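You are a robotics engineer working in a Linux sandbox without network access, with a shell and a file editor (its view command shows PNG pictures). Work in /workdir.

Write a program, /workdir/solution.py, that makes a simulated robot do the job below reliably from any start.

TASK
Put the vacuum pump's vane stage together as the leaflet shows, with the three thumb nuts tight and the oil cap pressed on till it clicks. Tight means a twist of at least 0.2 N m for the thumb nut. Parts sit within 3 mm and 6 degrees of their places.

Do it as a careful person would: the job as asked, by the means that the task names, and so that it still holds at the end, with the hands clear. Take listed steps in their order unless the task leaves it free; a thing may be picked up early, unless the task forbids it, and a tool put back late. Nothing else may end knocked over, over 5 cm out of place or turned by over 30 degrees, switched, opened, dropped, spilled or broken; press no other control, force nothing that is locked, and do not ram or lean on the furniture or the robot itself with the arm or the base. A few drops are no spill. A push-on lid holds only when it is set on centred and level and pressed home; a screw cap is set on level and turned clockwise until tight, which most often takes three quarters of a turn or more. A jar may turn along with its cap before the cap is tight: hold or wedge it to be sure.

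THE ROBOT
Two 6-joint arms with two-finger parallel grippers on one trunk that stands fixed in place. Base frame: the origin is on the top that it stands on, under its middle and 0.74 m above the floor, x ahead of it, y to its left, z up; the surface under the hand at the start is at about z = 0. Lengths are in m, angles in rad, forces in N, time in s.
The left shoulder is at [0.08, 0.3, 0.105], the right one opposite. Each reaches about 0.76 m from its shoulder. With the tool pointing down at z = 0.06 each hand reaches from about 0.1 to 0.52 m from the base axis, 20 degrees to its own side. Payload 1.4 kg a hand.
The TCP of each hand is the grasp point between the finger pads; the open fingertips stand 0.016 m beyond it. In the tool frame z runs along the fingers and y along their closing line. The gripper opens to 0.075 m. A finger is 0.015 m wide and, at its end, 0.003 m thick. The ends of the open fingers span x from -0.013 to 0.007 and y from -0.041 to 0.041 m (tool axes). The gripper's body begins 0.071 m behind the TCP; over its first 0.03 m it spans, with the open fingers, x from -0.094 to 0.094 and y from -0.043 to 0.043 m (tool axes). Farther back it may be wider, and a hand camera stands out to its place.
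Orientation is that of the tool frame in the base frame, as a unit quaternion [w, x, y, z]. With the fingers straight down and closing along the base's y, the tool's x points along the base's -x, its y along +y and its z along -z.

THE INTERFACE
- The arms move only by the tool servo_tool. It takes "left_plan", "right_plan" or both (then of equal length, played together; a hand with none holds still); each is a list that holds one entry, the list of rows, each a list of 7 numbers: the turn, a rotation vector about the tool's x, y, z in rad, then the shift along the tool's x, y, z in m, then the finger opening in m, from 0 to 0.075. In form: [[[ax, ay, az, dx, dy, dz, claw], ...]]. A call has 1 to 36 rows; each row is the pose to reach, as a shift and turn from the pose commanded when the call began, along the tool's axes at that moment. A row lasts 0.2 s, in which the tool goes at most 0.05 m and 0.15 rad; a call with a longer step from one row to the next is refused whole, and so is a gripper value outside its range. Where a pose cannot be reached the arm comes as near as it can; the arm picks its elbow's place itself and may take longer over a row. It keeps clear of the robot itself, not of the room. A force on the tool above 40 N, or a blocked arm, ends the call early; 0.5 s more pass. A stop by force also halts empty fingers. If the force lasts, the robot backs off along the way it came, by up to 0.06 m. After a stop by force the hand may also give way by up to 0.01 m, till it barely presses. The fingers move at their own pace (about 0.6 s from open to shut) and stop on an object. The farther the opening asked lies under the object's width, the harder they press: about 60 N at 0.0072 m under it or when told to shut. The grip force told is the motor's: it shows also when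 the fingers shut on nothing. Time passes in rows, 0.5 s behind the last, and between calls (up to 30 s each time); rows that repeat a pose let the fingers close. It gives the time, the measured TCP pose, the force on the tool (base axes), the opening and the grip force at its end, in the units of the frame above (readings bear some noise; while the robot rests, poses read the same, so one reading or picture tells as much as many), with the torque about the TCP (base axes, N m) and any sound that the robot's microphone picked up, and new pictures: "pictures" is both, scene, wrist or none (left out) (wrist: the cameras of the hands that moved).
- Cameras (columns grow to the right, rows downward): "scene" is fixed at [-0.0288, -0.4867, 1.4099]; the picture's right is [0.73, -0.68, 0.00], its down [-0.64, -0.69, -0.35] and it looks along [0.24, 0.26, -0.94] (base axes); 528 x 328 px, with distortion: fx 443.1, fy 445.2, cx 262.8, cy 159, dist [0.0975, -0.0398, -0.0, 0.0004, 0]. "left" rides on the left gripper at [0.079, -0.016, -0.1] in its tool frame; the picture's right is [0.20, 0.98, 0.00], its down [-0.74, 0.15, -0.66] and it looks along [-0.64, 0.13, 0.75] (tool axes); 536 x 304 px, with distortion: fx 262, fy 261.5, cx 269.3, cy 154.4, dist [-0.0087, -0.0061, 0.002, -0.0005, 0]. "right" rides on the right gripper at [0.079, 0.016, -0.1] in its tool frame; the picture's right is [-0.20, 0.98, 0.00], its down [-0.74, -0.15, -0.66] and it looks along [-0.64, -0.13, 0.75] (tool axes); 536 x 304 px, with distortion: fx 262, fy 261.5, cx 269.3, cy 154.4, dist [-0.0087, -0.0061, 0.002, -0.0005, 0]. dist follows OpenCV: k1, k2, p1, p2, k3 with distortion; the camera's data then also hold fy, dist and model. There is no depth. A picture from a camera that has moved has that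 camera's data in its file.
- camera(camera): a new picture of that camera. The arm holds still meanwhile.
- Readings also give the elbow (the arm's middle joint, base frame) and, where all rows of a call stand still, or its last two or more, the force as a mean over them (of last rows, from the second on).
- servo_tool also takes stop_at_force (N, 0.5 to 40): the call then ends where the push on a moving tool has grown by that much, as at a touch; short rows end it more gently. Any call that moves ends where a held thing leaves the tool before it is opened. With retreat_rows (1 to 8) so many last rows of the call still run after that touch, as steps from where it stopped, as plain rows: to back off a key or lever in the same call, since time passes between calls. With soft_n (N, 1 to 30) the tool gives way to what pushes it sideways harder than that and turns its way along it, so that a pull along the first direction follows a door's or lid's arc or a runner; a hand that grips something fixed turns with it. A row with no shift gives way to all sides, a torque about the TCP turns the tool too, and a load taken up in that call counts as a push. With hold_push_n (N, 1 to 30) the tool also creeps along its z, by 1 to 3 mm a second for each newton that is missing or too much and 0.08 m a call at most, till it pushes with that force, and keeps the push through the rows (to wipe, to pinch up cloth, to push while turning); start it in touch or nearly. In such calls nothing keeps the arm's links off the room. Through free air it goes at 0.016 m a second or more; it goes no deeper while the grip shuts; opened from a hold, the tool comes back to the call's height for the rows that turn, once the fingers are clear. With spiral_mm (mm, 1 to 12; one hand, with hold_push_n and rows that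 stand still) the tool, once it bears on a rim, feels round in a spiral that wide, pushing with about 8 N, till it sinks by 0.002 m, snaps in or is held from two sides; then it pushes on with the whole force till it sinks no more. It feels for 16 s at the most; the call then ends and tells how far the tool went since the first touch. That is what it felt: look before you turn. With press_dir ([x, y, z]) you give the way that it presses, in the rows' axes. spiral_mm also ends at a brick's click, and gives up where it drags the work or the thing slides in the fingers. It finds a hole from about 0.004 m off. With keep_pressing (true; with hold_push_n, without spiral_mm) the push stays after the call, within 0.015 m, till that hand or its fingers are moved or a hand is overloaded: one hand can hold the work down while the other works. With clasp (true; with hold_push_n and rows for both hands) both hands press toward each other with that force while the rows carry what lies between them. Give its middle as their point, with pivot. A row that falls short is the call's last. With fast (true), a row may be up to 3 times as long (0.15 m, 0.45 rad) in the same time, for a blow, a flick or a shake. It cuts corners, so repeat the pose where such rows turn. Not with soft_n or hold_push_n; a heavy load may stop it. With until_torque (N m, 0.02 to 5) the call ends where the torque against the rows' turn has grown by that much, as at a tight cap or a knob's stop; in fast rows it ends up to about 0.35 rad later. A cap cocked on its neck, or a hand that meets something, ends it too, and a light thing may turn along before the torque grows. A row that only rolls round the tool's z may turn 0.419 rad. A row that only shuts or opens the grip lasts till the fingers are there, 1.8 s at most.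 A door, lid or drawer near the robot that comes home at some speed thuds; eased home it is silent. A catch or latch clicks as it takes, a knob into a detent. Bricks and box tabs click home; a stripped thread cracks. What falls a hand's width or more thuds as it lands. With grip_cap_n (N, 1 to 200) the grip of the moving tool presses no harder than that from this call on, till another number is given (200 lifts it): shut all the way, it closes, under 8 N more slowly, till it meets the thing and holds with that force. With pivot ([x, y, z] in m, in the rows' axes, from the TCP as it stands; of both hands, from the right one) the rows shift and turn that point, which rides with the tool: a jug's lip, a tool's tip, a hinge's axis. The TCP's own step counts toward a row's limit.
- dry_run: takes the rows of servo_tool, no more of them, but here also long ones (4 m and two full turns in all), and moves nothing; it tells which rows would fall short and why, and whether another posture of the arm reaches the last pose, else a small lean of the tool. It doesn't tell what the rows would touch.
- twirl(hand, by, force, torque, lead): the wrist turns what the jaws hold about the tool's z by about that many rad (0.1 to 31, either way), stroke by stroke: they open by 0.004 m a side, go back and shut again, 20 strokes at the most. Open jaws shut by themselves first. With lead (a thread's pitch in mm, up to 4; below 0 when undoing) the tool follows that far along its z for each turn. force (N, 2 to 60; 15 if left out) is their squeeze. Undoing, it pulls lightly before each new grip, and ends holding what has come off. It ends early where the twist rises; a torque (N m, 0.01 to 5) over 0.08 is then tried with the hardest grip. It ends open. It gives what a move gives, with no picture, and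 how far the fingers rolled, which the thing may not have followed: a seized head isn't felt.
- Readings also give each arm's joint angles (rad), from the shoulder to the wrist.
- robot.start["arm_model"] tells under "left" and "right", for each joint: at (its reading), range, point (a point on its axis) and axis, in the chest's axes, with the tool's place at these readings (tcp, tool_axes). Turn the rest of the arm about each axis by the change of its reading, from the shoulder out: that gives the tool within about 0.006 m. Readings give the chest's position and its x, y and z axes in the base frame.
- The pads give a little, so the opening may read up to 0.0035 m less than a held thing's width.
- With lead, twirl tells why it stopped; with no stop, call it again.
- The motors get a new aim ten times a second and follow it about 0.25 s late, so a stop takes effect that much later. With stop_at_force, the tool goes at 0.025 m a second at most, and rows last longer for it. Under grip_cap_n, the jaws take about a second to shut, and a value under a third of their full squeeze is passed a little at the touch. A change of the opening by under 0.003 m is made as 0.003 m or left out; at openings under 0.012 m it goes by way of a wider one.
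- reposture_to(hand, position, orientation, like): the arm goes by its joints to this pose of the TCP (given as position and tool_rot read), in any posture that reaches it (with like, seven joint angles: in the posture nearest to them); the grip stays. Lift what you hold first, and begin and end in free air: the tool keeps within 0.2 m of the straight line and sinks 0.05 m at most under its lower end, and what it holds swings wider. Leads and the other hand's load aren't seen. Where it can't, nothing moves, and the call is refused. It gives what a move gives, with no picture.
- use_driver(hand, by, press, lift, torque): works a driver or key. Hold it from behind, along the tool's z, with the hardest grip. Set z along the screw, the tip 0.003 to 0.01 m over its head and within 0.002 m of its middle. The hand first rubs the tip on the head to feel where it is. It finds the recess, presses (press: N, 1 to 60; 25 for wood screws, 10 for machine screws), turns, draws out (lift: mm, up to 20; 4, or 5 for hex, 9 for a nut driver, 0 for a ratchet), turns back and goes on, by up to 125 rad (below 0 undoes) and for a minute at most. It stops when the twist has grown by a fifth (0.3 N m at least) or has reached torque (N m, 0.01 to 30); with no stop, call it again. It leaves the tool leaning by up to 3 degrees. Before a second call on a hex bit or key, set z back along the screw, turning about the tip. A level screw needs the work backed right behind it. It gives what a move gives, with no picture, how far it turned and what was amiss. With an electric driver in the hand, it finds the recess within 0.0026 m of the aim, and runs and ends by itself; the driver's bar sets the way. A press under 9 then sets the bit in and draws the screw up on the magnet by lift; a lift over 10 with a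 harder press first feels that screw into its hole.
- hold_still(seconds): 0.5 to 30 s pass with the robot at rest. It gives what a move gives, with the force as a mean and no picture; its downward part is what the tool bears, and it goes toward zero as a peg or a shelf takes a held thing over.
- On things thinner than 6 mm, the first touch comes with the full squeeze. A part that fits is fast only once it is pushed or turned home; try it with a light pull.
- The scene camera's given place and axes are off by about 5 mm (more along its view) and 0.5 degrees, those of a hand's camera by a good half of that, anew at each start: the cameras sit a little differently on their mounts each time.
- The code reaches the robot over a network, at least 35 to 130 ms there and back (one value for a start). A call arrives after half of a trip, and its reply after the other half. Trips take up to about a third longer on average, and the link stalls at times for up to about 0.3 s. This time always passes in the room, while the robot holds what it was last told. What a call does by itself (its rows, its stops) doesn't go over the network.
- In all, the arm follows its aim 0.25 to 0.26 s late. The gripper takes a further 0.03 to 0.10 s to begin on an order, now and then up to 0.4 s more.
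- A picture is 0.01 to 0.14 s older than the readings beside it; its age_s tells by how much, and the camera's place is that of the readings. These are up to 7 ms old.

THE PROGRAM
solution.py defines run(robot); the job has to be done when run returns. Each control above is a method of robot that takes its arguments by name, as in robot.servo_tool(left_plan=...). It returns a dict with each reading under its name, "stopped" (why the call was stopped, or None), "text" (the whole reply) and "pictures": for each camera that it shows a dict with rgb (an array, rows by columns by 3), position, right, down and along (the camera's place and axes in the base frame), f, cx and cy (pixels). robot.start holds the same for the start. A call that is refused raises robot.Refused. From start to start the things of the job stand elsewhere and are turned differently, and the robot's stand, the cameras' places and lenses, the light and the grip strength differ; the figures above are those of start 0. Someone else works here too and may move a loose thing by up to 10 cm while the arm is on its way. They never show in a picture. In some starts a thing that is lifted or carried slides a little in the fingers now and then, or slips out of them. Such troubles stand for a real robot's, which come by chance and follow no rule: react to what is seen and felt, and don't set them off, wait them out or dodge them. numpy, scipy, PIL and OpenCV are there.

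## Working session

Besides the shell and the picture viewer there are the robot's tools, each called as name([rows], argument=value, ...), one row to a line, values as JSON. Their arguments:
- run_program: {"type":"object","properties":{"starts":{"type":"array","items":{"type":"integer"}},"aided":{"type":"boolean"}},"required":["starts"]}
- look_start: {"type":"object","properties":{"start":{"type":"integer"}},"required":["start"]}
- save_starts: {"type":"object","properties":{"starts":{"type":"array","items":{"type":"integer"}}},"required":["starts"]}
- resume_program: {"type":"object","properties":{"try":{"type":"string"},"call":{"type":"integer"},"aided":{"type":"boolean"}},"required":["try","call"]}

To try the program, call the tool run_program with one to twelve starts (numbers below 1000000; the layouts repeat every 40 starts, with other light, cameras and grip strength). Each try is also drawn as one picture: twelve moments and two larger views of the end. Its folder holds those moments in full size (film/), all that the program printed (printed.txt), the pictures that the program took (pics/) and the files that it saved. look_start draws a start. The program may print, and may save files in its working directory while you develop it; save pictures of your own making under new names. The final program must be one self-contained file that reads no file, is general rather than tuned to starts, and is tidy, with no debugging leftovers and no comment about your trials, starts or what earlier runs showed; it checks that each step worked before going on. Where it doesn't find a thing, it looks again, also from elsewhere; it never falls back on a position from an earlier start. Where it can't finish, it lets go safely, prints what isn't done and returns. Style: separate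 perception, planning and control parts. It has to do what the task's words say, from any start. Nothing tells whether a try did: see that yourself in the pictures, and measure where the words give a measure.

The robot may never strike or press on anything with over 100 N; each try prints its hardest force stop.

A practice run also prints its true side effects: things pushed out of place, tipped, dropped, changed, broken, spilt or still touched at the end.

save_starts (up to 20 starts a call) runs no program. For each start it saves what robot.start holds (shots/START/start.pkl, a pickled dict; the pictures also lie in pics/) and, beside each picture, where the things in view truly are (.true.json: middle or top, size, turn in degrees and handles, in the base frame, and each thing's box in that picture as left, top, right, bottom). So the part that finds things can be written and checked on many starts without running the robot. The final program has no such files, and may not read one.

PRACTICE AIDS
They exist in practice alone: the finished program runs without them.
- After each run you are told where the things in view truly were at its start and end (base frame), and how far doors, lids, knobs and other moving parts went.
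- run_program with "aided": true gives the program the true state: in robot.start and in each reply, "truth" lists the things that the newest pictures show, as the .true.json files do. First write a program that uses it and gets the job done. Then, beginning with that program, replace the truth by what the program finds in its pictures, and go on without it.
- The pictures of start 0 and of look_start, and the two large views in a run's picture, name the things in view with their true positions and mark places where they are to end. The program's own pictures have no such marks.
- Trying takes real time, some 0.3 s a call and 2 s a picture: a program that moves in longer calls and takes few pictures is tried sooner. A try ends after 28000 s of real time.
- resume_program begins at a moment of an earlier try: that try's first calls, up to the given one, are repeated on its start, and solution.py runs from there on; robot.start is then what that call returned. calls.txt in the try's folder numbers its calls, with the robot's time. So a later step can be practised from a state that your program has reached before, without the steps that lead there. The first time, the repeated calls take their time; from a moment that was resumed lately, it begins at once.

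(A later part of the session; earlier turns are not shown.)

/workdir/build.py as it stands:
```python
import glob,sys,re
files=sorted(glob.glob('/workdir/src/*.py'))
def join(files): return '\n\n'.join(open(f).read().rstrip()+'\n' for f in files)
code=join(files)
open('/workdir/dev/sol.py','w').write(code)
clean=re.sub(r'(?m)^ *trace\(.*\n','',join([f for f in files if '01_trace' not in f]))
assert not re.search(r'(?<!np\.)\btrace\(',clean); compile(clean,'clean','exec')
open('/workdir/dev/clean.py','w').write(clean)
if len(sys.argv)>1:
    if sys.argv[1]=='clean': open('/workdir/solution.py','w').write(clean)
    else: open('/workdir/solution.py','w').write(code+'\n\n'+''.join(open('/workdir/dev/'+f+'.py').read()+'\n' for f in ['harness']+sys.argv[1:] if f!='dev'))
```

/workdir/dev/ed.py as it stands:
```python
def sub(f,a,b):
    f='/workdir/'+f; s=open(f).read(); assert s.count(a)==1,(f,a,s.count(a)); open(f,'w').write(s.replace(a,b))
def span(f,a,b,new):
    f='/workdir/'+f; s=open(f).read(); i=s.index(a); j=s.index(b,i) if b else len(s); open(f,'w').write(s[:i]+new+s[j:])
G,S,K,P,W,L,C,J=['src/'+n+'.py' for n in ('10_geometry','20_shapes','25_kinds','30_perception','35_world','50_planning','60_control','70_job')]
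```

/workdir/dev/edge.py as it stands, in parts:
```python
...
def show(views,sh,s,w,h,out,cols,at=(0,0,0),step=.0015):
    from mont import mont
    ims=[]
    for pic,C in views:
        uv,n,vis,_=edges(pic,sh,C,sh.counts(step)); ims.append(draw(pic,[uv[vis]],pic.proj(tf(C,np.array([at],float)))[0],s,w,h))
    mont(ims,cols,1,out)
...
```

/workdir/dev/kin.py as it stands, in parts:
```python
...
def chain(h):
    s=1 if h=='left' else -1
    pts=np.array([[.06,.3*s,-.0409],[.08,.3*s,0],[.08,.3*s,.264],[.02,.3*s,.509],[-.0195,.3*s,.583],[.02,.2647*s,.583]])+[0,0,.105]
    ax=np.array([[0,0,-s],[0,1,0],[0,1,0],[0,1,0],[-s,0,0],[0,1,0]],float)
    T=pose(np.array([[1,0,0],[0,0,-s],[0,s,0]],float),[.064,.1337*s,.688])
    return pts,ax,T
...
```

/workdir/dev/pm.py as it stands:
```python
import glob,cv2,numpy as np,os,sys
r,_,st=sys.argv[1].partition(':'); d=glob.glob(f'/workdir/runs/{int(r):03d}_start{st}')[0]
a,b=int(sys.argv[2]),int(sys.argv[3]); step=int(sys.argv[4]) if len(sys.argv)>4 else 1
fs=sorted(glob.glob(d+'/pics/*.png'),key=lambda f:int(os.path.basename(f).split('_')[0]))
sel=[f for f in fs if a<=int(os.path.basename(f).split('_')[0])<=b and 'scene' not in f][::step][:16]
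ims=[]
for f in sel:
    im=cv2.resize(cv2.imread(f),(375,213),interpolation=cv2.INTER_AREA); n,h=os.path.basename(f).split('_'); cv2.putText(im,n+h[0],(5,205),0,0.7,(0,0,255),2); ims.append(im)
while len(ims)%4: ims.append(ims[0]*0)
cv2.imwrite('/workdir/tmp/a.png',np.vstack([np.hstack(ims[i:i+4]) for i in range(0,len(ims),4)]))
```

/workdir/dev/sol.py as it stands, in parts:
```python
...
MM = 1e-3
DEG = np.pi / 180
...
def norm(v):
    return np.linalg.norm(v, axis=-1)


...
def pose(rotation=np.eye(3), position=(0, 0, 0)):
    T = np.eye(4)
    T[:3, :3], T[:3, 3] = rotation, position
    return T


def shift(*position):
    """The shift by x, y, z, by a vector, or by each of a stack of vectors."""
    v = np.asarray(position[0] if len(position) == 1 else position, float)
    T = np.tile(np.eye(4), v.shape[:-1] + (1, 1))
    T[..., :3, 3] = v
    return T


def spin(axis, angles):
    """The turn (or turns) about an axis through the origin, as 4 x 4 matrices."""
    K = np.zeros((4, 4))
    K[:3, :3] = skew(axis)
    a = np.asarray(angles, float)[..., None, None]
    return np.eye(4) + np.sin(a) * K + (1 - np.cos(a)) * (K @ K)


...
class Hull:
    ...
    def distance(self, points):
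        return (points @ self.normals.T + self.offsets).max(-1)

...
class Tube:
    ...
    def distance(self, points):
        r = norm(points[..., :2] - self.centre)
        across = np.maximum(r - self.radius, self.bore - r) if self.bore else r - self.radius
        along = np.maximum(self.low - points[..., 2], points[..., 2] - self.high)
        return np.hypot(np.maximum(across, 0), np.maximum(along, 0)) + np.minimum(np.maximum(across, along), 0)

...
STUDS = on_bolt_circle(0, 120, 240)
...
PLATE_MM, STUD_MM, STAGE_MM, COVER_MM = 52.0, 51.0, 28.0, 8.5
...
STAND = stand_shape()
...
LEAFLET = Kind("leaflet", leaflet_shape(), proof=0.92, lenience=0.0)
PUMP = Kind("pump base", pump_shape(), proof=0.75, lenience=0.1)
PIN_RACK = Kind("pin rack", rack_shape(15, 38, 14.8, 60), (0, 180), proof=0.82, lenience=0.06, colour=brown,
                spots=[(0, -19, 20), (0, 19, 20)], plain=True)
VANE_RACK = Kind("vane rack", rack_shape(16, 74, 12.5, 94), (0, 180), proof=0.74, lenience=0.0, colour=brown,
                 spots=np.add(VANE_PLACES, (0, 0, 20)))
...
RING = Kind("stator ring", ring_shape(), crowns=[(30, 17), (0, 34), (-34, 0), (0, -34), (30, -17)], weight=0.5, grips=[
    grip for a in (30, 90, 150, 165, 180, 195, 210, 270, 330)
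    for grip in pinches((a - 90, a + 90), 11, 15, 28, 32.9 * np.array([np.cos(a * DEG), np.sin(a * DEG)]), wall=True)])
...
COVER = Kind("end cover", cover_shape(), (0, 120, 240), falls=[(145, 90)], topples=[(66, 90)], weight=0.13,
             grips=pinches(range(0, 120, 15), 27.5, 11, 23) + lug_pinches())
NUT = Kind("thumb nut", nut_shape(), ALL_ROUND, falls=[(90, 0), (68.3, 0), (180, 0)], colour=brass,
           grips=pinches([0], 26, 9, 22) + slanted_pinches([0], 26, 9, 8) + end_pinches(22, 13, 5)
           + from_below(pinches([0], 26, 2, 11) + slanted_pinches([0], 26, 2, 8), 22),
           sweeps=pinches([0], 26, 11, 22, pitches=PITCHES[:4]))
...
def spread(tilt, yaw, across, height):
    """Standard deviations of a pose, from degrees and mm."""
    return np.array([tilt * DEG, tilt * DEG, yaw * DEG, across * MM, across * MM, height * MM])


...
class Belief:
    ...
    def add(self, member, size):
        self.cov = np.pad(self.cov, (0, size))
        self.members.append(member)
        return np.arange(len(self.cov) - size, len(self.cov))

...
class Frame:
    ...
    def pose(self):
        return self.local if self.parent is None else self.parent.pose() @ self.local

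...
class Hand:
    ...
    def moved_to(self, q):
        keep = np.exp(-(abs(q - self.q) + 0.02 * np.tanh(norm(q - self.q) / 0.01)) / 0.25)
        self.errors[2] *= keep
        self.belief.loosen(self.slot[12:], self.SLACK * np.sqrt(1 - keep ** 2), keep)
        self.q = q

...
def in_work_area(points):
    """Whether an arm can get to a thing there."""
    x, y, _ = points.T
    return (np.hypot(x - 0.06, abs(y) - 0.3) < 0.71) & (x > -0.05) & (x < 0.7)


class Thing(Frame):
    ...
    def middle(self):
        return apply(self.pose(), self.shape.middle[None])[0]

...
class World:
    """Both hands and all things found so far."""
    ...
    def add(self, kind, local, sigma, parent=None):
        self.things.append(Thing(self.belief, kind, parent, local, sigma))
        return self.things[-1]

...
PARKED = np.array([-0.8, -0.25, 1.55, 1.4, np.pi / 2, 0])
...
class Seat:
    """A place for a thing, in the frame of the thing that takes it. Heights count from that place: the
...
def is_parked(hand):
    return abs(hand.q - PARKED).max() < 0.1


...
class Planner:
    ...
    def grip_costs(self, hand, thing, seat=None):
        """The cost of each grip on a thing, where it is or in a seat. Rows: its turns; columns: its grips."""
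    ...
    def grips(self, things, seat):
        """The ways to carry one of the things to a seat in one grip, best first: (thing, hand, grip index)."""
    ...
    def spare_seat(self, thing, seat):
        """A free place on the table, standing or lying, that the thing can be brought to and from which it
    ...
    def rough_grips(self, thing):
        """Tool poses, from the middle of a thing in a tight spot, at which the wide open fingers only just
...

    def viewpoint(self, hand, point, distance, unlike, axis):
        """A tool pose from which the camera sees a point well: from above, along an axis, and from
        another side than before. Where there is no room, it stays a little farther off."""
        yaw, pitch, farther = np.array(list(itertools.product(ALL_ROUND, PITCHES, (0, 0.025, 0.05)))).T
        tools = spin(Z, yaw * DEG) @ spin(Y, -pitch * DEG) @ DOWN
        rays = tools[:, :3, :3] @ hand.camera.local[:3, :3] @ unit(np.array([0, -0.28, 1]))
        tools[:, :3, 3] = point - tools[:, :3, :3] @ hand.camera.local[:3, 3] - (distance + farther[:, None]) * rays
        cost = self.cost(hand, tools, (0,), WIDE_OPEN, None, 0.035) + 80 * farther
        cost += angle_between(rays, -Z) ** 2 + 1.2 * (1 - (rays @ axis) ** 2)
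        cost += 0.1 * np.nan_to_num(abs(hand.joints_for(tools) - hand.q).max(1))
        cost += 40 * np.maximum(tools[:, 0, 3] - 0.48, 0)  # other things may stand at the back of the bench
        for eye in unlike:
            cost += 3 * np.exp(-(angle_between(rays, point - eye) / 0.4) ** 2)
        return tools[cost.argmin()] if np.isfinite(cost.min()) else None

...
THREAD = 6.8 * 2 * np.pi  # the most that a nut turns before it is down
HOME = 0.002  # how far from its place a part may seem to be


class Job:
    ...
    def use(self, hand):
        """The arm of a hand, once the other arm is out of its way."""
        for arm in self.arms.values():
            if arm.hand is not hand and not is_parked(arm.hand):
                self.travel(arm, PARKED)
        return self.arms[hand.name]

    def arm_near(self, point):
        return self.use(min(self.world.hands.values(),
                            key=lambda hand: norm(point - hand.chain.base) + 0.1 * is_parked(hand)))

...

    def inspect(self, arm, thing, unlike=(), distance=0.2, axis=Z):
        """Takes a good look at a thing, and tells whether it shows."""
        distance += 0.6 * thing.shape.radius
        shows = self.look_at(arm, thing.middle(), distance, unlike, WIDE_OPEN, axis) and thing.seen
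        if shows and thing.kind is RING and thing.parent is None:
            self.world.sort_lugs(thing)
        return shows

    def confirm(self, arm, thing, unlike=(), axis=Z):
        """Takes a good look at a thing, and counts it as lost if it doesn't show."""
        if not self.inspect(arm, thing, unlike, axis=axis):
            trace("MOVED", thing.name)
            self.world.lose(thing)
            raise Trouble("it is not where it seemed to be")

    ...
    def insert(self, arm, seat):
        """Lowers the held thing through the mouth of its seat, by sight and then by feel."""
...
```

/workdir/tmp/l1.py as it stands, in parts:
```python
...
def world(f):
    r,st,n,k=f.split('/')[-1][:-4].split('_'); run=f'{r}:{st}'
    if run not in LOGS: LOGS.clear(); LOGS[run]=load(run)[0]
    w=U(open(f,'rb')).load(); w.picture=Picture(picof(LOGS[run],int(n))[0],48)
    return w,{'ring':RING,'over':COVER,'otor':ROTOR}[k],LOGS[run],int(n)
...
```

```bash
cd /workdir && cat src/25_kinds.py; sed -n 1,200p src/20_shapes.py | grep -n "PUMP\|def \|class " | head -60
```

```text
ALL_ROUND = np.arange(0, 360, 15)
PITCHES = (-38, -30, -20, -10, 0, 10, 20, 30, 40, 50)
SWEEP = 0.019  # how far off its middle the wide open fingers may come down on a small thing
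SLANTS = (-90, -70, -55, -45, -40, 45, 50, 60, 70, 80, 90)


def pinches(yaws, width, floor, top, at=(0, 0), cost=0.0, pitches=PITCHES, wall=False):
    """Ways to pinch a thing from above between two heights: (tool pose in the thing, width, cost).
    The fingers close level, across the yaw, and may lean about their closing line. On a curved
    wall the middle of the pads, which widen backward, goes to the given spot."""
    found = []
    for yaw, pitch in itertools.product(np.asarray(yaws) * DEG, np.asarray(pitches) * DEG):
        beyond = ((top - floor) / 2 - FINGER_FRONT * abs(np.sin(pitch))) / np.cos(pitch)
        aside = wall * (top - floor) / 2 * np.tan(40 * DEG - pitch)
        tool = (shift(np.array([*at, (top + floor) / 2]) * MM) @ spin(Z, yaw) @ shift(-aside * MM, 0, 0)
                @ spin(Y, -pitch) @ DOWN @ shift(0, 0, (beyond - FINGER[0, 0]) * MM))
        found.append((tool, width * MM, cost))
    return found


def slanted_pinches(yaws, width, floor, depth):
    """Pinches that suit a thing both standing and lying, and so can turn it from one to the other. The
    fingertips reach down its axis to the floor, and past the axis by the depth."""
    found = []
    for yaw, pitch in itertools.product(np.asarray(yaws) * DEG, SLANTS):
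        tool, side = spin(Y, -pitch * DEG) @ DOWN, np.sign(pitch)
        x, _, z = apply(tool, FINGER_TIP).T
        found.append((spin(Z, yaw) @ shift(side * (depth * MM - max(side * x)), 0, floor * MM - min(z)) @ tool,
                      width * MM, 3.0))
    return found


def end_pinches(length, radius, floor, roll=0):
    """Pinches on the two ends of a lying thing."""
    lying = shift(0, 0, radius * MM) @ spin(X, np.pi / 2) @ spin(Z, roll * DEG) @ shift(0, 0, -length / 2 * MM)
    return [(inverse(lying) @ tool, width, 4.0)
            for tool, width, _ in pinches((0, 180), length, floor, 2 * radius, pitches=(-20, 0, 20, 40))]


def lug_pinches():
    """Pinches across a lug of the cover, from beyond its rim or from its flat side, which can turn it over."""
    return [(shift(np.array([*STUDS[0], COVER_MM / 2]) * MM) @ spin(Y, slant * DEG) @ spin(Z, yaw) @ DOWN
             @ shift(0, 0, (5 - FINGER[0, 0]) * MM), 21.6 * MM, 3.0)
            for slant in range(90, 151, 10) for yaw in (0, np.pi)]


def from_below(grips, height):
    """The same grips from the other end of a thing."""
    return [(shift(0, 0, height * MM) @ spin(X, np.pi) @ tool, width, cost + 1) for tool, width, cost in grips]


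def any_colour(r, g, b):
    return r >= 0


def brass(r, g, b):
    return (g > 1.18 * b) & (r > g) & (g > 0.7 * r)


def red(r, g, b):
    return r > 1.3 * g


def brown(r, g, b):
    return r > 1.16 * g


def glinting(r, g, b):
    """Thin streaks that are brighter than what lies beside them."""
    return g > 1.15 * cv2.morphologyEx(g, cv2.MORPH_OPEN, np.ones((13, 13)))


class Kind:
    """A kind of thing.
    turns: the turns about its axis that change nothing. Each of them repeats the given grips.
    sweeps: grips that may also begin off its middle, so that the fingers draw it out of a tight spot.
    falls: the tilts and rolls in which it may lie after a fall; reversible: its two ends are alike.
    topples: the tilts and rolls from which it tips back upright when it is let go.
    crowns: the places on top where to press it. weight: in kg.
    proof, colour, spots: what a find must show: a share of its outline, and a colour at some spots
    (or not that colour, if it is plain). lenience: how much less of a share does after a long search."""

    def __init__(self, name, shape, turns=(0,), grips=(), sweeps=(), falls=(), topples=(), reversible=False,
                 crowns=((0, 0),), weight=0.0, proof=0.7, lenience=0.13, colour=any_colour, spots=None, plain=False):
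        self.name, self.shape, self.reversible, self.weight = name, shape, reversible, weight
        self.turns, self.round = spin(Z, np.asarray(turns) * DEG), len(turns) > 4
        grips = [(*grip, 0.0) for grip in grips]
        grips += [(tool, width, cost + 3, aside) for tool, width, cost in sweeps for aside in (-SWEEP, SWEEP)]
        self.grips = np.array([turn @ grip[0] for turn in self.turns for grip in grips])
        self.widths, self.costs, self.asides = (np.tile([grip[k] for grip in grips], len(turns)) for k in (1, 2, 3))
        self.rests = [self.resting(tilt * DEG, roll * DEG) for tilt, roll in [(0, 0), *falls]]
        self.topples = [self.resting(tilt * DEG, roll * DEG) for tilt, roll in topples]
        self.crowns = np.array([(x * MM, y * MM, shape.corners[:, 2].max()) for x, y in crowns])
        around = shape.middle + 0.4 * shape.radius * np.array(list(itertools.product((-1, 0, 1), repeat=3)))
        self.proof, self.lenience, self.colour, self.plain = proof, lenience, colour, plain
        self.spots = around if spots is None else np.array(spots) * MM

    def resting(self, tilt, roll):
        """Its pose on a level top."""
        T = spin(X, tilt) @ spin(Z, roll) @ shift(-self.shape.middle * Z)
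        return shift(0, 0, -self.shape.lowest(T)) @ T

    def yaws(self, rest):
        """The yaws in which it looks different when it rests so. A reversible thing lies top toward the robot."""
        if abs(rest[2, 2]) < 0.99:
            return -np.arange(0, np.pi if self.reversible else 2 * np.pi, 3.5 * MM / self.shape.radius)
        return np.zeros(1) if self.round else np.arange(0, 2 * np.pi / len(self.turns), 4.5 * MM / self.shape.radius)


def both_ends(grips, height):
    return grips + from_below(grips, height)


LEAFLET = Kind("leaflet", leaflet_shape(), proof=0.92, lenience=0.0)
PUMP = Kind("pump base", pump_shape(), proof=0.75, lenience=0.1)
PIN_RACK = Kind("pin rack", rack_shape(15, 38, 14.8, 60), (0, 180), proof=0.82, lenience=0.06, colour=brown,
                spots=[(0, -19, 20), (0, 19, 20)], plain=True)
VANE_RACK = Kind("vane rack", rack_shape(16, 74, 12.5, 94), (0, 180), proof=0.74, lenience=0.0, colour=brown,
                 spots=np.add(VANE_PLACES, (0, 0, 20)))
PIN = Kind("dowel pin", pin_shape(), ALL_ROUND, falls=[(90, 0)], reversible=True,
           proof=0.74, lenience=0.06, colour=glinting, spots=[(0, 0, z) for z in range(4, 31, 2)],
           grips=pinches([0], 8, 19, 34) + both_ends(slanted_pinches([0], 8, 15, 2.9), 34) + end_pinches(34, 4, 1.1))
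ROTOR = Kind("rotor", rotor_shape(), (0, 90, 180, 270), crowns=[(11, 11), (-11, -11)], weight=0.3,
             falls=[(90, roll) for roll in (0, 22, 45, 68)], reversible=True,
             grips=pinches((30, 45, 60), 52, 10, 28) + both_ends(slanted_pinches((30, 60), 52, 8, 9), 28))
RING = Kind("stator ring", ring_shape(), crowns=[(30, 17), (0, 34), (-34, 0), (0, -34), (30, -17)], weight=0.5, grips=[
    grip for a in (30, 90, 150, 165, 180, 195, 210, 270, 330)
    for grip in pinches((a - 90, a + 90), 11, 15, 28, 32.9 * np.array([np.cos(a * DEG), np.sin(a * DEG)]), wall=True)])
VANE = Kind("vane", vane_shape(), (0, 180), falls=[(90, 0), (90, 90)], reversible=True,
            colour=brown, spots=[(0, 0, 9), (0, 0, 18)],
            grips=pinches([0], 5.6, 17, 27) + pinches([90], 15.4, 17, 27, cost=1.5)
            + end_pinches(27, 2.8, 1.1) + end_pinches(27, 7.7, 3, roll=90)
            + both_ends(slanted_pinches([0], 5.6, 14.5, 6) + slanted_pinches([90], 15.4, 14.5, 1.8), 27))
COVER = Kind("end cover", cover_shape(), (0, 120, 240), falls=[(145, 90)], topples=[(66, 90)], weight=0.13,
             grips=pinches(range(0, 120, 15), 27.5, 11, 23) + lug_pinches())
NUT = Kind("thumb nut", nut_shape(), ALL_ROUND, falls=[(90, 0), (68.3, 0), (180, 0)], colour=brass,
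           grips=pinches([0], 26, 9, 22) + slanted_pinches([0], 26, 9, 8) + end_pinches(22, 13, 5)
           + from_below(pinches([0], 26, 2, 11) + slanted_pinches([0], 26, 2, 8), 22),
           sweeps=pinches([0], 26, 11, 22, pitches=PITCHES[:4]))
CAP = Kind("oil cap", cap_shape(), ALL_ROUND, falls=[(90, 0), (180, 0)], colour=red,
           grips=both_ends(pinches([0], 22, 4, 16) + slanted_pinches([0], 22, 4, 7), 16) + end_pinches(16, 11, 4),
           sweeps=pinches([0], 22, 6, 16, pitches=PITCHES[:4]))
NUT_STEP = 5 * DEG
NUT_SWEEPS = [np.array([grip[0] for grip in pinches(np.arange(720, 0, -NUT_STEP / DEG), 26, 9, 22, pitches=[pitch])])
              for pitch in (15, 25, 5, 35)]
NUT_OPENING = 0.042
FINGERTIPS = np.array([grip[0] for grip in pinches(ALL_ROUND, 0, 0, 0, pitches=(0, 10, 20, 30))])
CONTENTS = {PIN_RACK: (PIN, PIN_PLACES), VANE_RACK: (VANE, VANE_PLACES)}
5:class Hull:
8:    def __init__(self, corners):
13:    def distance(self, points):
16:    def hides(self, points, eye, grow):
25:class Tube:
28:    def __init__(self, x, y, radius, bore, low, high):
33:    def distance(self, points):
39:    def hides(self, points, eye, grow):
51:class Shape:
55:    def __init__(self):
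59:    def add_edge(self, points, tangents):
63:    def line(self, *corners):
68:    def rectangle(self, x0, x1, y0, y1, z):
71:    def circle(self, x, y, z, radius, outside=()):
80:    def block(self, x0, x1, y0, y1, z0, z1, top=True, uprights=True, foot=False):
87:    def cylinder(self, x, y, radius, z0, z1, bore=0.0, top=True, foot=False, sides=True, outside=()):
94:    def finish(self):
101:    def edges(self, eye):
118:    def hides(self, points, eye, grow):
124:    def distance(self, points):
127:    def lowest(self, T):
131:def on_bolt_circle(*degrees):
143:def pump_shape():
159:def lugged_disc(s, radius, bore, height, lugs, lug_radius, hole_radius):
168:def ring_shape():
176:def cover_shape():
184:def rotor_shape():
196:def pin_shape():
```

```bash
cd /workdir && sed -n 131,260p src/20_shapes.py; grep -n "def room_in_view" -A14 src/*.py | cut -d- -f3- | head -30; grep -n "def hand_spheres" -B2 -A28 src/*.py | cut -d- -f3-
```

```text
def on_bolt_circle(*degrees):
    return [(47.0 * np.cos(a * DEG), 47.0 * np.sin(a * DEG)) for a in degrees]


STUDS = on_bolt_circle(0, 120, 240)
DOWELS = on_bolt_circle(60, 300)
SHAFT = (-3.0, 0.0)
PLATE_MM, STUD_MM, STAGE_MM, COVER_MM = 52.0, 51.0, 28.0, 8.5
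PIN_PLACES = [(0, -22, 4), (0, 22, 4)]
VANE_PLACES = [(0, y, 4) for y in (-57, -19, 19, 57)]


def pump_shape():
    """The origin is the middle of the bolt circle, on top of the plate."""
    s = Shape()
    s.block(-61, 61, -62, 62, -15.3, 0, foot=True)
    s.block(-59.5, 59.5, -60.7, 60.7, -44.3, -15.3, top=False)
    s.block(-65, 65, -88, 88, -PLATE_MM, -44.3, uprights=False)
    s.block(SHAFT[0] - 4.6, SHAFT[0] + 4.6, -4.6, 4.6, 0, 24.5)
    for x, y in itertools.product((-55, 55), (-76, 76)):
        s.cylinder(x, y, 6.5, -44.3, -39, top=False, sides=False)
    for x, y in STUDS:
        s.cylinder(x, y, 3.9, 0, STUD_MM)
    for x, y in DOWELS:
        s.circle(x, y, 0, 4.77)
    return s.finish()


def lugged_disc(s, radius, bore, height, lugs, lug_radius, hole_radius):
    discs = [(0, 0, radius)] + [(x, y, lug_radius) for x, y in lugs]
    s.cylinder(0, 0, radius, 0, height, bore=bore, foot=True, outside=discs)
    for x, y in lugs:
        s.cylinder(x, y, lug_radius, 0, height, foot=True, outside=discs)
        s.circle(x, y, height, hole_radius)
        s.circle(x, y, 0, hole_radius)


def ring_shape():
    s = Shape()
    lugged_disc(s, 38.1, 30.3, STAGE_MM, STUDS + DOWELS, 10.15, 4.9)
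    s.circle(0, 0, STAGE_MM, 30.3)
    s.circle(0, 0, 0, 30.3)
    return s.finish()


def cover_shape():
    s = Shape()
    lugged_disc(s, 38.2, 0, COVER_MM, STUDS, 10.8, 4.5)
    s.cylinder(0, 0, 13, COVER_MM, 23.2, foot=True)
    s.cylinder(0, 0, 5.9, 23.2, 31, foot=True)
    return s.finish()


def rotor_shape():
    s = Shape()
    s.cylinder(0, 0, 26, 0, STAGE_MM, foot=True)
    for z, other in ((0, STAGE_MM), (STAGE_MM, 0)):
        s.rectangle(-5.23, 5.23, -5.23, 5.23, z)
        y = 3.29 * np.sign(z - other)
        for quarter in spin(Z, np.arange(4) * np.pi / 2):
            s.line(*apply(quarter, np.array([[25.8, -y, z], [9.7, -y, z], [9.7, y, z],
                                             [25.8, y, z], [25.8, y, other]])))
    return s.finish()


def pin_shape():
    s = Shape()
    s.cylinder(0, 0, 3.92, 0.8, 33, foot=True)
    s.circle(0, 0, 34, 3.1)
    return s.finish()


def vane_shape():
    s = Shape()
    s.block(-7.7, 7.7, -2.8, 2.8, 0, 27, foot=True)
    return s.finish()


def nut_shape():
    s = Shape()
    s.cylinder(0, 0, 8.5, 0, 11.3, top=False, foot=True)
    s.cylinder(0, 0, 13, 11.3, 22, top=False, foot=True)
    s.circle(0, 0, 22, 12.4)
    s.circle(0, 0, 22, 4.35)
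    s.circle(0, 0, 0, 4.35)
    return s.finish()


def cap_shape():
    s = Shape()
    s.cylinder(0, 0, 11, 0, 14.6, top=False, foot=True)
    s.rounded.append(s.solids[0])
    s.cylinder(0, 0, 9.5, 14.6, 16, sides=False)
    return s.finish()


def rack_shape(width, length, height, foot_length):
    s = Shape()
    s.block(-width, width, -length, length, 4, height)
    s.block(-12, 12, -foot_length, foot_length, 0, 4, uprights=False)
    return s.finish()


def leaflet_shape():
    """A board that leans back on a prop."""
    s = Shape()
    s.solids.append(Hull(np.array([(x, y, z) for y in (-210, 210) for x, z in ((-96, 0), (96, 0), (96, 265))]) * MM))
    s.line((-96, -210, 1), (96, -210, 265), (96, 210, 265), (-96, 210, 1), (-96, -210, 1))
    return s.finish()


# Levels of a finger from its tip backward: z, the x of its back edge, its thickness.
FINGER = np.array([[15, -6.7, 2.8], [-12.2, -29.8, 7.5], [-45, -61, 21], [-55, -94, 23.5], [-70, -94, 24.5]])
FINGER_FRONT = 5.7
WIDE_OPEN = 0.075
FINGER_TIP = np.array([(x, 0, FINGER[0, 0]) for x in (FINGER_FRONT, FINGER[0, 1])]) * MM


def finger_shape(gap, camera_y):
    """Both fingers in the tool frame, with the edges that the hand's camera sees well."""
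    s = Shape()
    for side in (-1, 1):
        def corner(x, y, z):
            return x, side * (gap / MM / 2 + y), z
        levels = [[corner(x, y, z) for x in (FINGER_FRONT, back) for y in (0, thick)] for z, back, thick in FINGER]
        s.solids += [Hull(np.array(a + b) * MM) for a, b in zip(levels, levels[1:])]
        tip = corner(5.52, 0, 14.96)
        s.line(tip, corner(5.52, 2.8, 14.96), corner(5.75, 7.52, -12.23), corner(5.94, 22.53, -48.66))
        if gap > 12 * MM and gap / 2 - side * camera_y > 4 * MM:
            s.line(tip, corner(-6.73, 0, 14.75), corner(-29.76, 0.78, -12), corner(-55.27, 2.67, -40))
src/30_perception.py:340:def room_in_view(points):
    """How far points (in the frame of a hand's camera) lie inside the part of its view that the
    shut fingers leave free."""
    x, y, z = np.moveaxis(points, -1, 0)
    past_fingers = np.maximum(0.85 * abs(x) - 0.53 * (y + 0.2 * z), -y - 0.2 * z)
    return np.minimum.reduce([z - abs(x), y + 0.58 * z, 0.4 * z - y, past_fingers])


def upper_edges(shape, rest):
    """The points and tangents of the edges of a resting shape that show from above, well mixed."""
    eye = apply(inverse(rest), 10 * Z[None])[0]
    points, tangents = shape.edges(eye)
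    upper = np.flatnonzero(~shape.hides(points + 3 * MM * unit(eye), eye, 0.1 * MM))
    upper = upper[np.argsort(np.arange(len(upper)) * 0.618 % 1)]
    return points[upper], tangents[upper]


src/20_shapes.py:269:def hand_spheres(gap, camera_y):
    """Spheres in the tool frame that fill the fingers, the gripper and its camera."""
    spheres, y = [], gap / MM / 2
    for side in (-1, 1):
        for z in (13.5, 10, 6, 1, -5, -12, -20, -30, -42, -58):
            back, thick = (np.interp(-z, -FINGER[:, 0], FINGER[:, k]) for k in (1, 2))
            r = thick / 2
            spheres += rod((FINGER_FRONT - r, side * (y + r), z), (back + r, side * (y + r), z), r, max(2.4 * r, 7))
        spheres += rod((-46, side * (y + 12), -30), (-59, side * (y + 19), -45), 2, 15)
        spheres += [(-92, side * (y + 21), -57, 2)]
    if gap < 0.022:  # too narrow a slot to let a stud pass
        spheres += rod((-18, 0, -2), (-58, 0, -46), 3, 8) + rod((-66, 0, -50), (-91, 0, -58), 3, 9)
    spheres += [(x, y, -86, 18) for x in (-78, -44, -10) for y in (-48, -16, 16, 48)]
    spheres += rod((28, 0, -102), (80, 1.2 * camera_y / MM, -112), 26, 30) + rod((-44, 0, -125), (-44, 0, -166), 40, 50)
    return np.array(spheres) * MM


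def guard_spheres(camera_y):
    """Spheres in the tool frame that the robot keeps clear of its own body, whatever the opening."""
    spheres = rod((50, 0.8 * camera_y / MM, -103), (84, 1.15 * camera_y / MM, -115), 29, 20)
    spheres += rod((0, -57, -63), (0, 57, -63), 25, 25) + rod((-89, 0, -78), (-78, 0, -221), 24, 25)
    for side in (-1, 1):
        spheres += rod((-1, 37 * side, 3), (-87, 55 * side, -67), 24, 20)
        spheres += rod((3, 53 * side, -34), (-47, 60 * side, -67), 20, 25)
    return np.array(spheres) * MM


def stand_shape():
    """The mast between the arms, and their feet."""
```

```bash
cd /workdir && cat > dev/s505.py <<'E'
import sys; sys.path.insert(0,'/workdir/dev')
from sol import *
np.set_printoptions(precision=3,suppress=True,linewidth=200)
def scene(y0=0.0,leaf=(.623,-.184,7)):
    w=World(); s=spread(.05,.5,1,.3)
    pump=w.add(PUMP,shift(.3,y0,.052),s); w.add(LEAFLET,shift(leaf[0],leaf[1],0)@spin(Z,leaf[2]*DEG)@shift(-LEAFLET.shape.middle*[1,1,0]),s)
    w.add(PIN_RACK,shift(.38,y0+.31,0),s); w.add(VANE_RACK,shift(.23,y0-.24,0),s)
    T=[w.add(RING,np.eye(4),s,pump),w.add(COVER,shift(0,0,STAGE_MM*MM),s,pump)]
    T+=[w.add(NUT,shift(x*MM,y*MM,(STAGE_MM+COVER_MM)*MM),s,pump) for x,y in STUDS[:2]]
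    for t in T: t.fitted=True
    for h in w.hands.values(): h.moved_to(PARKED.copy()); h.gap=0.0
    x,y=STUDS[2]; seat=Seat(NUT,pump,shift(x*MM,y*MM,(STAGE_MM+COVER_MM)*MM),mouth=14.5,release=7.5)
    return w,Planner(w,0),seat
if __name__=='__main__':
    w,p,seat=scene()
    nut=w.add(NUT,shift(.381,-.055,0)@NUT.rests[3],spread(.05,.5,1,.3)); print(nut.middle(),NUT.shape.radius,LEAFLET.shape.middle, w.distance(nut.middle()[None],but=nut))
    for h in w.hands.values():
        for d in (.21,.235,.25,.28):
            t=p.viewpoint(h,nut.middle(),d,[],Z)
            print(h.name,d,None if t is None else (norm((t@h.camera.local)[:3,3]-nut.middle()).round(3),(t@h.camera.local)[:3,3],t[:3,3]))
    print(len(p.grips([nut],seat)))
    for h in w.hands.values(): print(h.name,np.isfinite(p.grip_costs(h,nut)).sum())
    try: sp=p.spare_seat(nut,seat); print(sp.pose())
    except Trouble as e: print(e)
    print(len(p.rough_grips(nut)))
E
python dev/s505.py
```

```text
[ 0.381 -0.055  0.011] 0.0170293863659264 [0.    0.    0.133] [0.016]
left 0.21 None
left 0.235 (np.float64(0.285), array([ 0.411, -0.037,  0.294]), array([ 0.4  , -0.016,  0.168]))
left 0.25 (np.float64(0.275), array([ 0.351, -0.038,  0.284]), array([ 0.338, -0.059,  0.158]))
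left 0.28 (np.float64(0.28), array([ 0.411, -0.038,  0.289]), array([ 0.4  , -0.016,  0.163]))
right 0.21 (np.float64(0.21), array([ 0.411, -0.096,  0.215]), array([ 0.395, -0.1  ,  0.087]))
right 0.235 (np.float64(0.235), array([ 0.396, -0.03 ,  0.244]), array([ 0.39 , -0.073,  0.123]))
right 0.25 (np.float64(0.25), array([ 0.396, -0.029,  0.259]), array([ 0.391, -0.071,  0.138]))
right 0.28 (np.float64(0.28), array([ 0.405, -0.08 ,  0.289]), array([ 0.389, -0.098,  0.163]))
0
left 4
right 14
[[-0.969 -0.     0.248  0.467]
 [ 0.248 -0.     0.969  0.209]
 [ 0.     1.     0.     0.013]
 [ 0.     0.     0.     1.   ]]
30
```

```bash
cd /workdir && grep -n "arm_near\|self.inspect\|self.confirm\|look_at(" src/70_job.py && ls runs/058_start503/pics/*.png | xargs -n1 basename | sort -n | tr '\n' ' ' | sed 's/.png//g; s/_right/r/g; s/_left/l/g' | cut -c600-1500
```

```text
74:                    self.check(self.arm_near(thing.middle()), seat)
100:        self.confirm(self.arm_near(thing.middle()), thing)
111:            self.confirm(arm, thing)
162:    def arm_near(self, point):
215:        arm, eyes = self.arm_near(point), []
216:        while len(eyes) < views and self.look_at(arm, point, 0.25, eyes, 0.0):
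219:                if self.inspect(arm, thing, eyes[-1:]) is None:
220:                    self.inspect(arm, thing, [eyes[-1], arm.hand.camera.pose()[:3, 3]])
226:    def look_at(self, arm, point, distance, unlike, opening, axis=Z):
236:        shows = self.look_at(arm, thing.middle(), distance, unlike, WIDE_OPEN, axis) and thing.seen
243:        if not self.inspect(arm, thing, unlike, axis=axis):
250:        arm, eyes = self.arm_near(cap.middle()), []
252:            self.confirm(arm, cap, eyes, cap.pose()[:3, 2])
262:            self.inspect(arm, thing, eyes, 0.2 if eyes else 0.23)
303:                self.confirm(arm, thing)
443:            self.inspect(arm, thing, eyes)
 243r 245r 246r 247r 248r 249r 250r 253r 255r 257r 259r 260r 262r 263r 266r 267r 269r 274r 281r 288r 294r 301r 307r 327r 334r 353r 373r 380r 386r 400r 404r 406r 408r 410r 412r 418r 420r 422r 424r 429r 431r 433r 435r 437r 444r 447r 449r 451r 453r 455r 466r 469r 472r 473r 475r 476r 478r 479r 481r 483r 485r 486r 488r 489r 492r 493r 494r 495r 498r 499r 501r 502r 507r 514r 520r 526r 533r 539r 545r 552r 571r 577r 598r 626r 644r 647r 650r 651r 652r 654r 655r 658r 660r 661r 662r 663r 665r 667r 669r 670r 672r 673r 675r 676r 677r 679r 680r 682r 687r 694r 712r 718r 725r 731r 737r 743r 749r 769r 775r 791r 798r 808r 810r 811r 816r 818r 819r 826r 829r 832r 834r 836r 837r 839r 840r 841r 845r 847r 
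```

```bash
cd /workdir && python dev/pm.py 58:503 386 466
```

```text
(no output)
```

View /workdir/tmp/a.png

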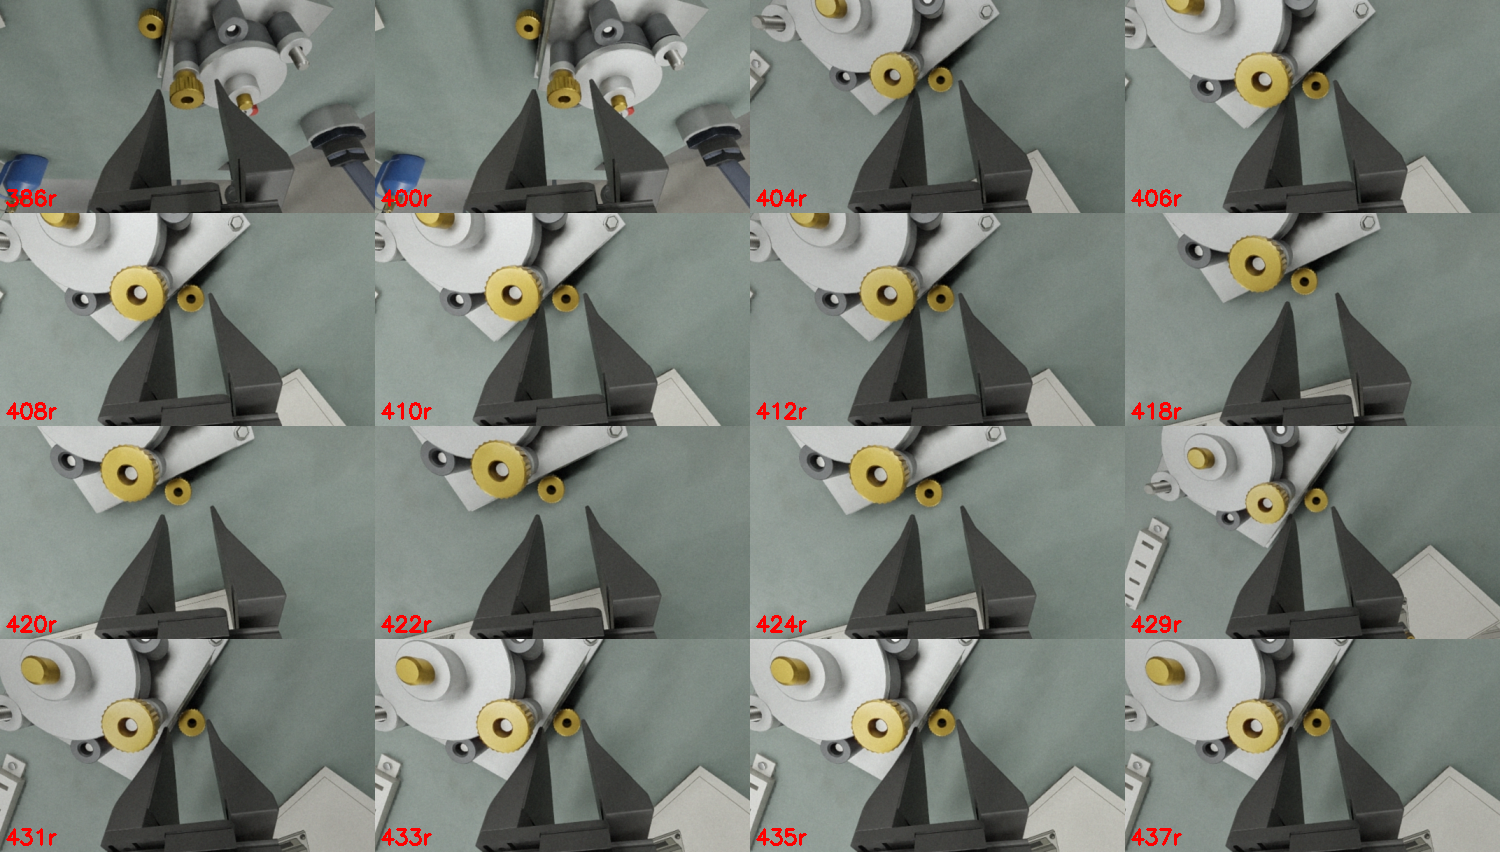

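```bash
cd /workdir && python dev/pm.py 58:503 444 489
```

```text
(no output)
```

View /workdir/tmp/a.png

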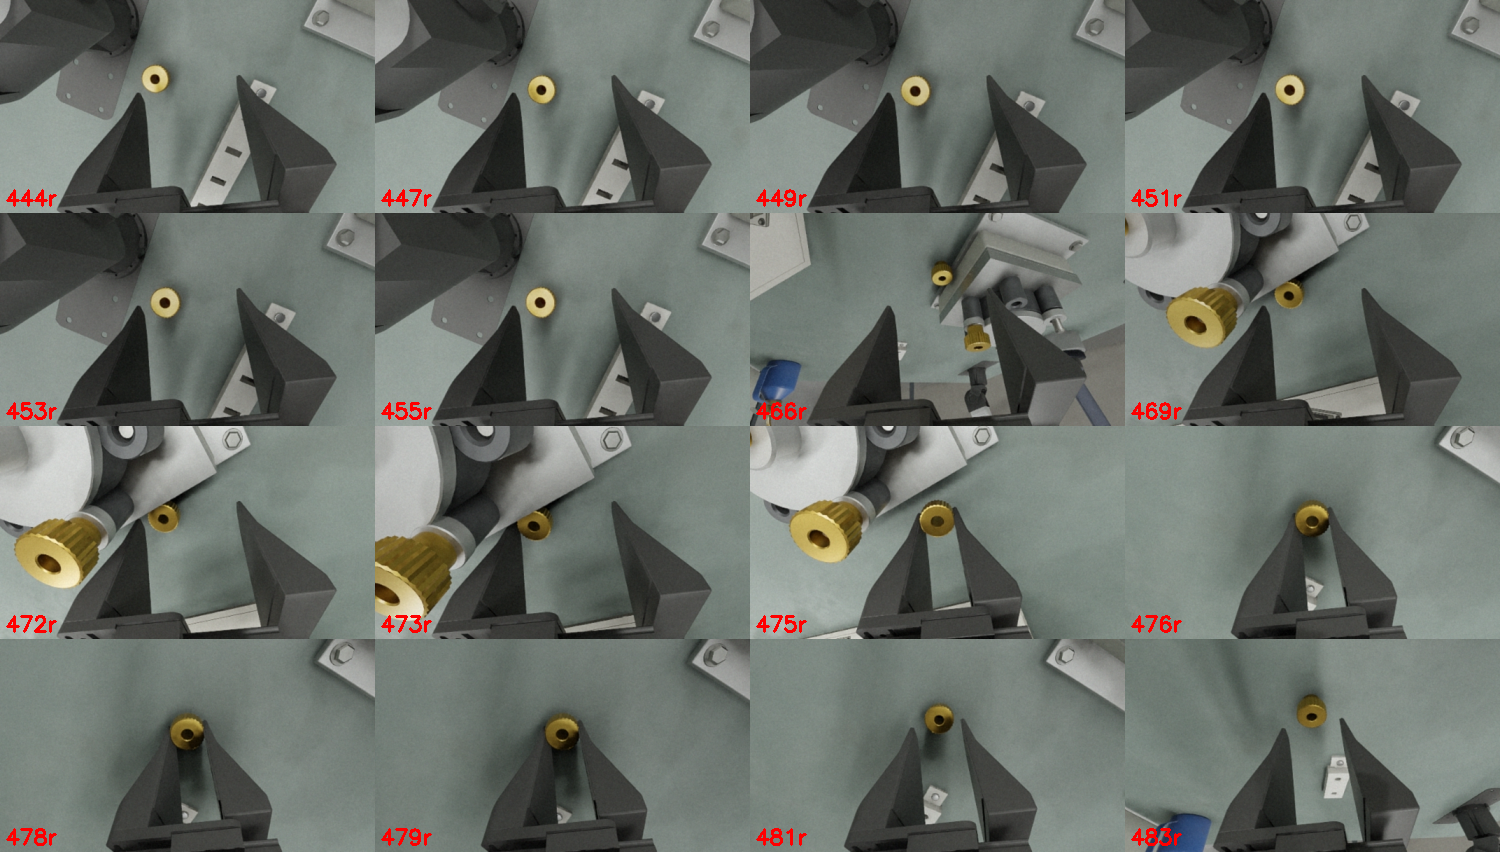

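```bash
cd /workdir && python - <<'E'
import sys; sys.path.insert(0,'/workdir/dev')
from ed import *
sub(J,'''    def arm_near(self, point):
        return self.use(min(self.world.hands.values(),
                            key=lambda hand: norm(point - hand.chain.base) + 0.1 * is_parked(hand)))
''','''    def arm_near(self, point):
        """The arm that is handiest for a close look at a point."""
        def bother(hand):
            no_view = self.planner.viewpoint(hand, point, CLOSE_LOOK + 0.01) is None
            return norm(point - hand.chain.base) + 0.1 * is_parked(hand) + no_view
        return self.use(min(self.world.hands.values(), key=bother))
''')
sub(J,'''HOME = 0.002  # how far from its place a part may seem to be
''','''HOME = 0.002  # how far from its place a part may seem to be
CLOSE_LOOK = 0.2  # the distance from which the camera inspects a small thing
''')
sub(J,'''    def inspect(self, arm, thing, unlike=(), distance=0.2, axis=Z):''','''    def inspect(self, arm, thing, unlike=(), distance=CLOSE_LOOK, axis=Z):''')
sub(J,'''        if not self.inspect(arm, thing, unlike, axis=axis):
            trace''','''        before = self.world.picture
        if not self.inspect(arm, thing, unlike, axis=axis) and self.world.picture is not before:
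            trace''')
sub(J,'''        """Takes a good look at a thing, and counts it as lost if it doesn't show."""''','''        """Takes a good look at a thing if there is room for one, and counts it as lost if it doesn't show."""''')
sub(J,'''self.inspect(arm, thing, eyes, 0.2 if eyes else 0.23)''','''self.inspect(arm, thing, eyes, CLOSE_LOOK + (0 if eyes else 0.03))''')
sub(L,'''    def viewpoint(self, hand, point, distance, unlike, axis):''','''    def viewpoint(self, hand, point, distance, unlike=(), axis=Z):''')
E
python build.py
cat > dev/vmap.py <<'E'
import sys; sys.path.insert(0,'/workdir/dev')
from s505 import *
import time
from multiprocessing import Pool
def row(a):
    y0,x=a
    w,p,seat=scene(y0,(.6,y0-.2,3)); out=''
    for y in np.arange(.7,-.71,-.035):
        pt=np.array([x,y,.011])
        if min(w.distance(pt[None])[0],STAND.distance(pt[None])[0])<.008 or not in_work_area(pt[None])[0]: out+='#'; continue
        v=[p.viewpoint(h,pt,.21) is not None for h in w.hands.values()]
        out+=' LR.'[v[0]+2*v[1]].replace(' ','X')
    return f'{x:5.2f} '+out
if __name__=='__main__':
  for y0 in (0.0,-0.15):
    t=time.time()
    with Pool(8) as P: print('\n'.join(P.map(row,[(y0,x) for x in np.arange(.66,-.05,-.035)])))
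    print(time.time()-t)
E
nproc; python dev/vmap.py
```

```text
2
 0.66 #LLLLLLLLLLLLLLLLLLL############XRRRRRRR#
 0.62 LLLLLLLLLLLLLLL.LLLL############RRRRRRRRR
 0.59 LLLLLLLLLLLLL...LL.L############RRRRRRRRR
 0.55 LLLLLLLLLLLLL....L..#############RRRRRRRR
 0.52 LLLLLLLLLLL.........#############RRRRRRRR
 0.48 LLLLLLLLLL.....................RRRRRRRRRR
 0.45 LLLLLLLLLL.....................RRRRRRRRRR
 0.41 LLLLLLLLL.......................RRRRRRRRR
 0.38 LLLLLLLLL.####.....L.R..........RRRRRRRRR
 0.34 LLLLLLLL.........L#####R.........RRRRRRRR
 0.31 LLLLLLLL..........#####..........RRRRRRRR
 0.27 LLLLLLLL..........#####..........RRRRRRRR
 0.24 LLLLLLL...........#####.######....RRRRRRR
 0.20 LLLLLLL...........................RRRRRRR
 0.17 LLLLLLLL.........................RRRRRRRR
 0.13 LLLLLLLLL.......................RRRRRRRRR
 0.10 LLLLLLLLL.RRRR.............LLLL.RRRRRRRRR
 0.06 LLLLLLLLL######...........######RRRRRRRRR
 0.03 LLLLLLLLLL####R.....#.....L####RRRRRRRRRR
-0.01 LLLLLLLLLLXXR......###......LXXRRRRRRRRRR
-0.04 LLLLLLLLLLL.........#.........RRRRRRRRRRR
14.025186777114868
 0.66 #LLLLLLLLLLLLLL.........#############XXX#
 0.62 LLLLLLLLLLLLLL..........#############XRRR
 0.59 LLLLLLLLLLLLL...........#############RRRR
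 0.55 LLLLLLLLLLLL............#############RRRR
 0.52 LLLLLLLLLLL.............#############RRRR
 0.48 LLLLLLLLLL..................RRRRRRRRRRRRR
 0.45 LLLLLLLLLL.................RRRRRRRRRRRRRR
 0.41 LLLLLLLLL.................R.RRRRRRRRRRRRR
 0.38 LLLLLLLLL.....####.......RRRRRRRRRRRRRRRR
 0.34 LLLLLLLL..............######RRR.RRRRRRRRR
 0.31 LLLLLLLL..............######RRRR.RRRRRRRR
 0.27 LLLLLLLL..............######RRR..RRRRRRRR
 0.24 LLLLLLL...............######.######RRRRRR
 0.20 LLLLLLL.........................RRRRRRRRR
 0.17 LLLLLLLL.......................RRRRRRRRRR
 0.13 LLLLLLLLL......................RRRRRRRRRR
 0.10 LLLLLLLLL.RRRR.............LLLLRRRRRRRRRR
 0.06 LLLLLLLLL######...........######RRRRRRRRR
 0.03 LLLLLLLLLL####R.....#.....L####RRRRRRRRRR
-0.01 LLLLLLLLLLXXR......###......LXXRRRRRRRRRR
-0.04 LLLLLLLLLLL.........#.........RRRRRRRRRRR
13.60090708732605
```

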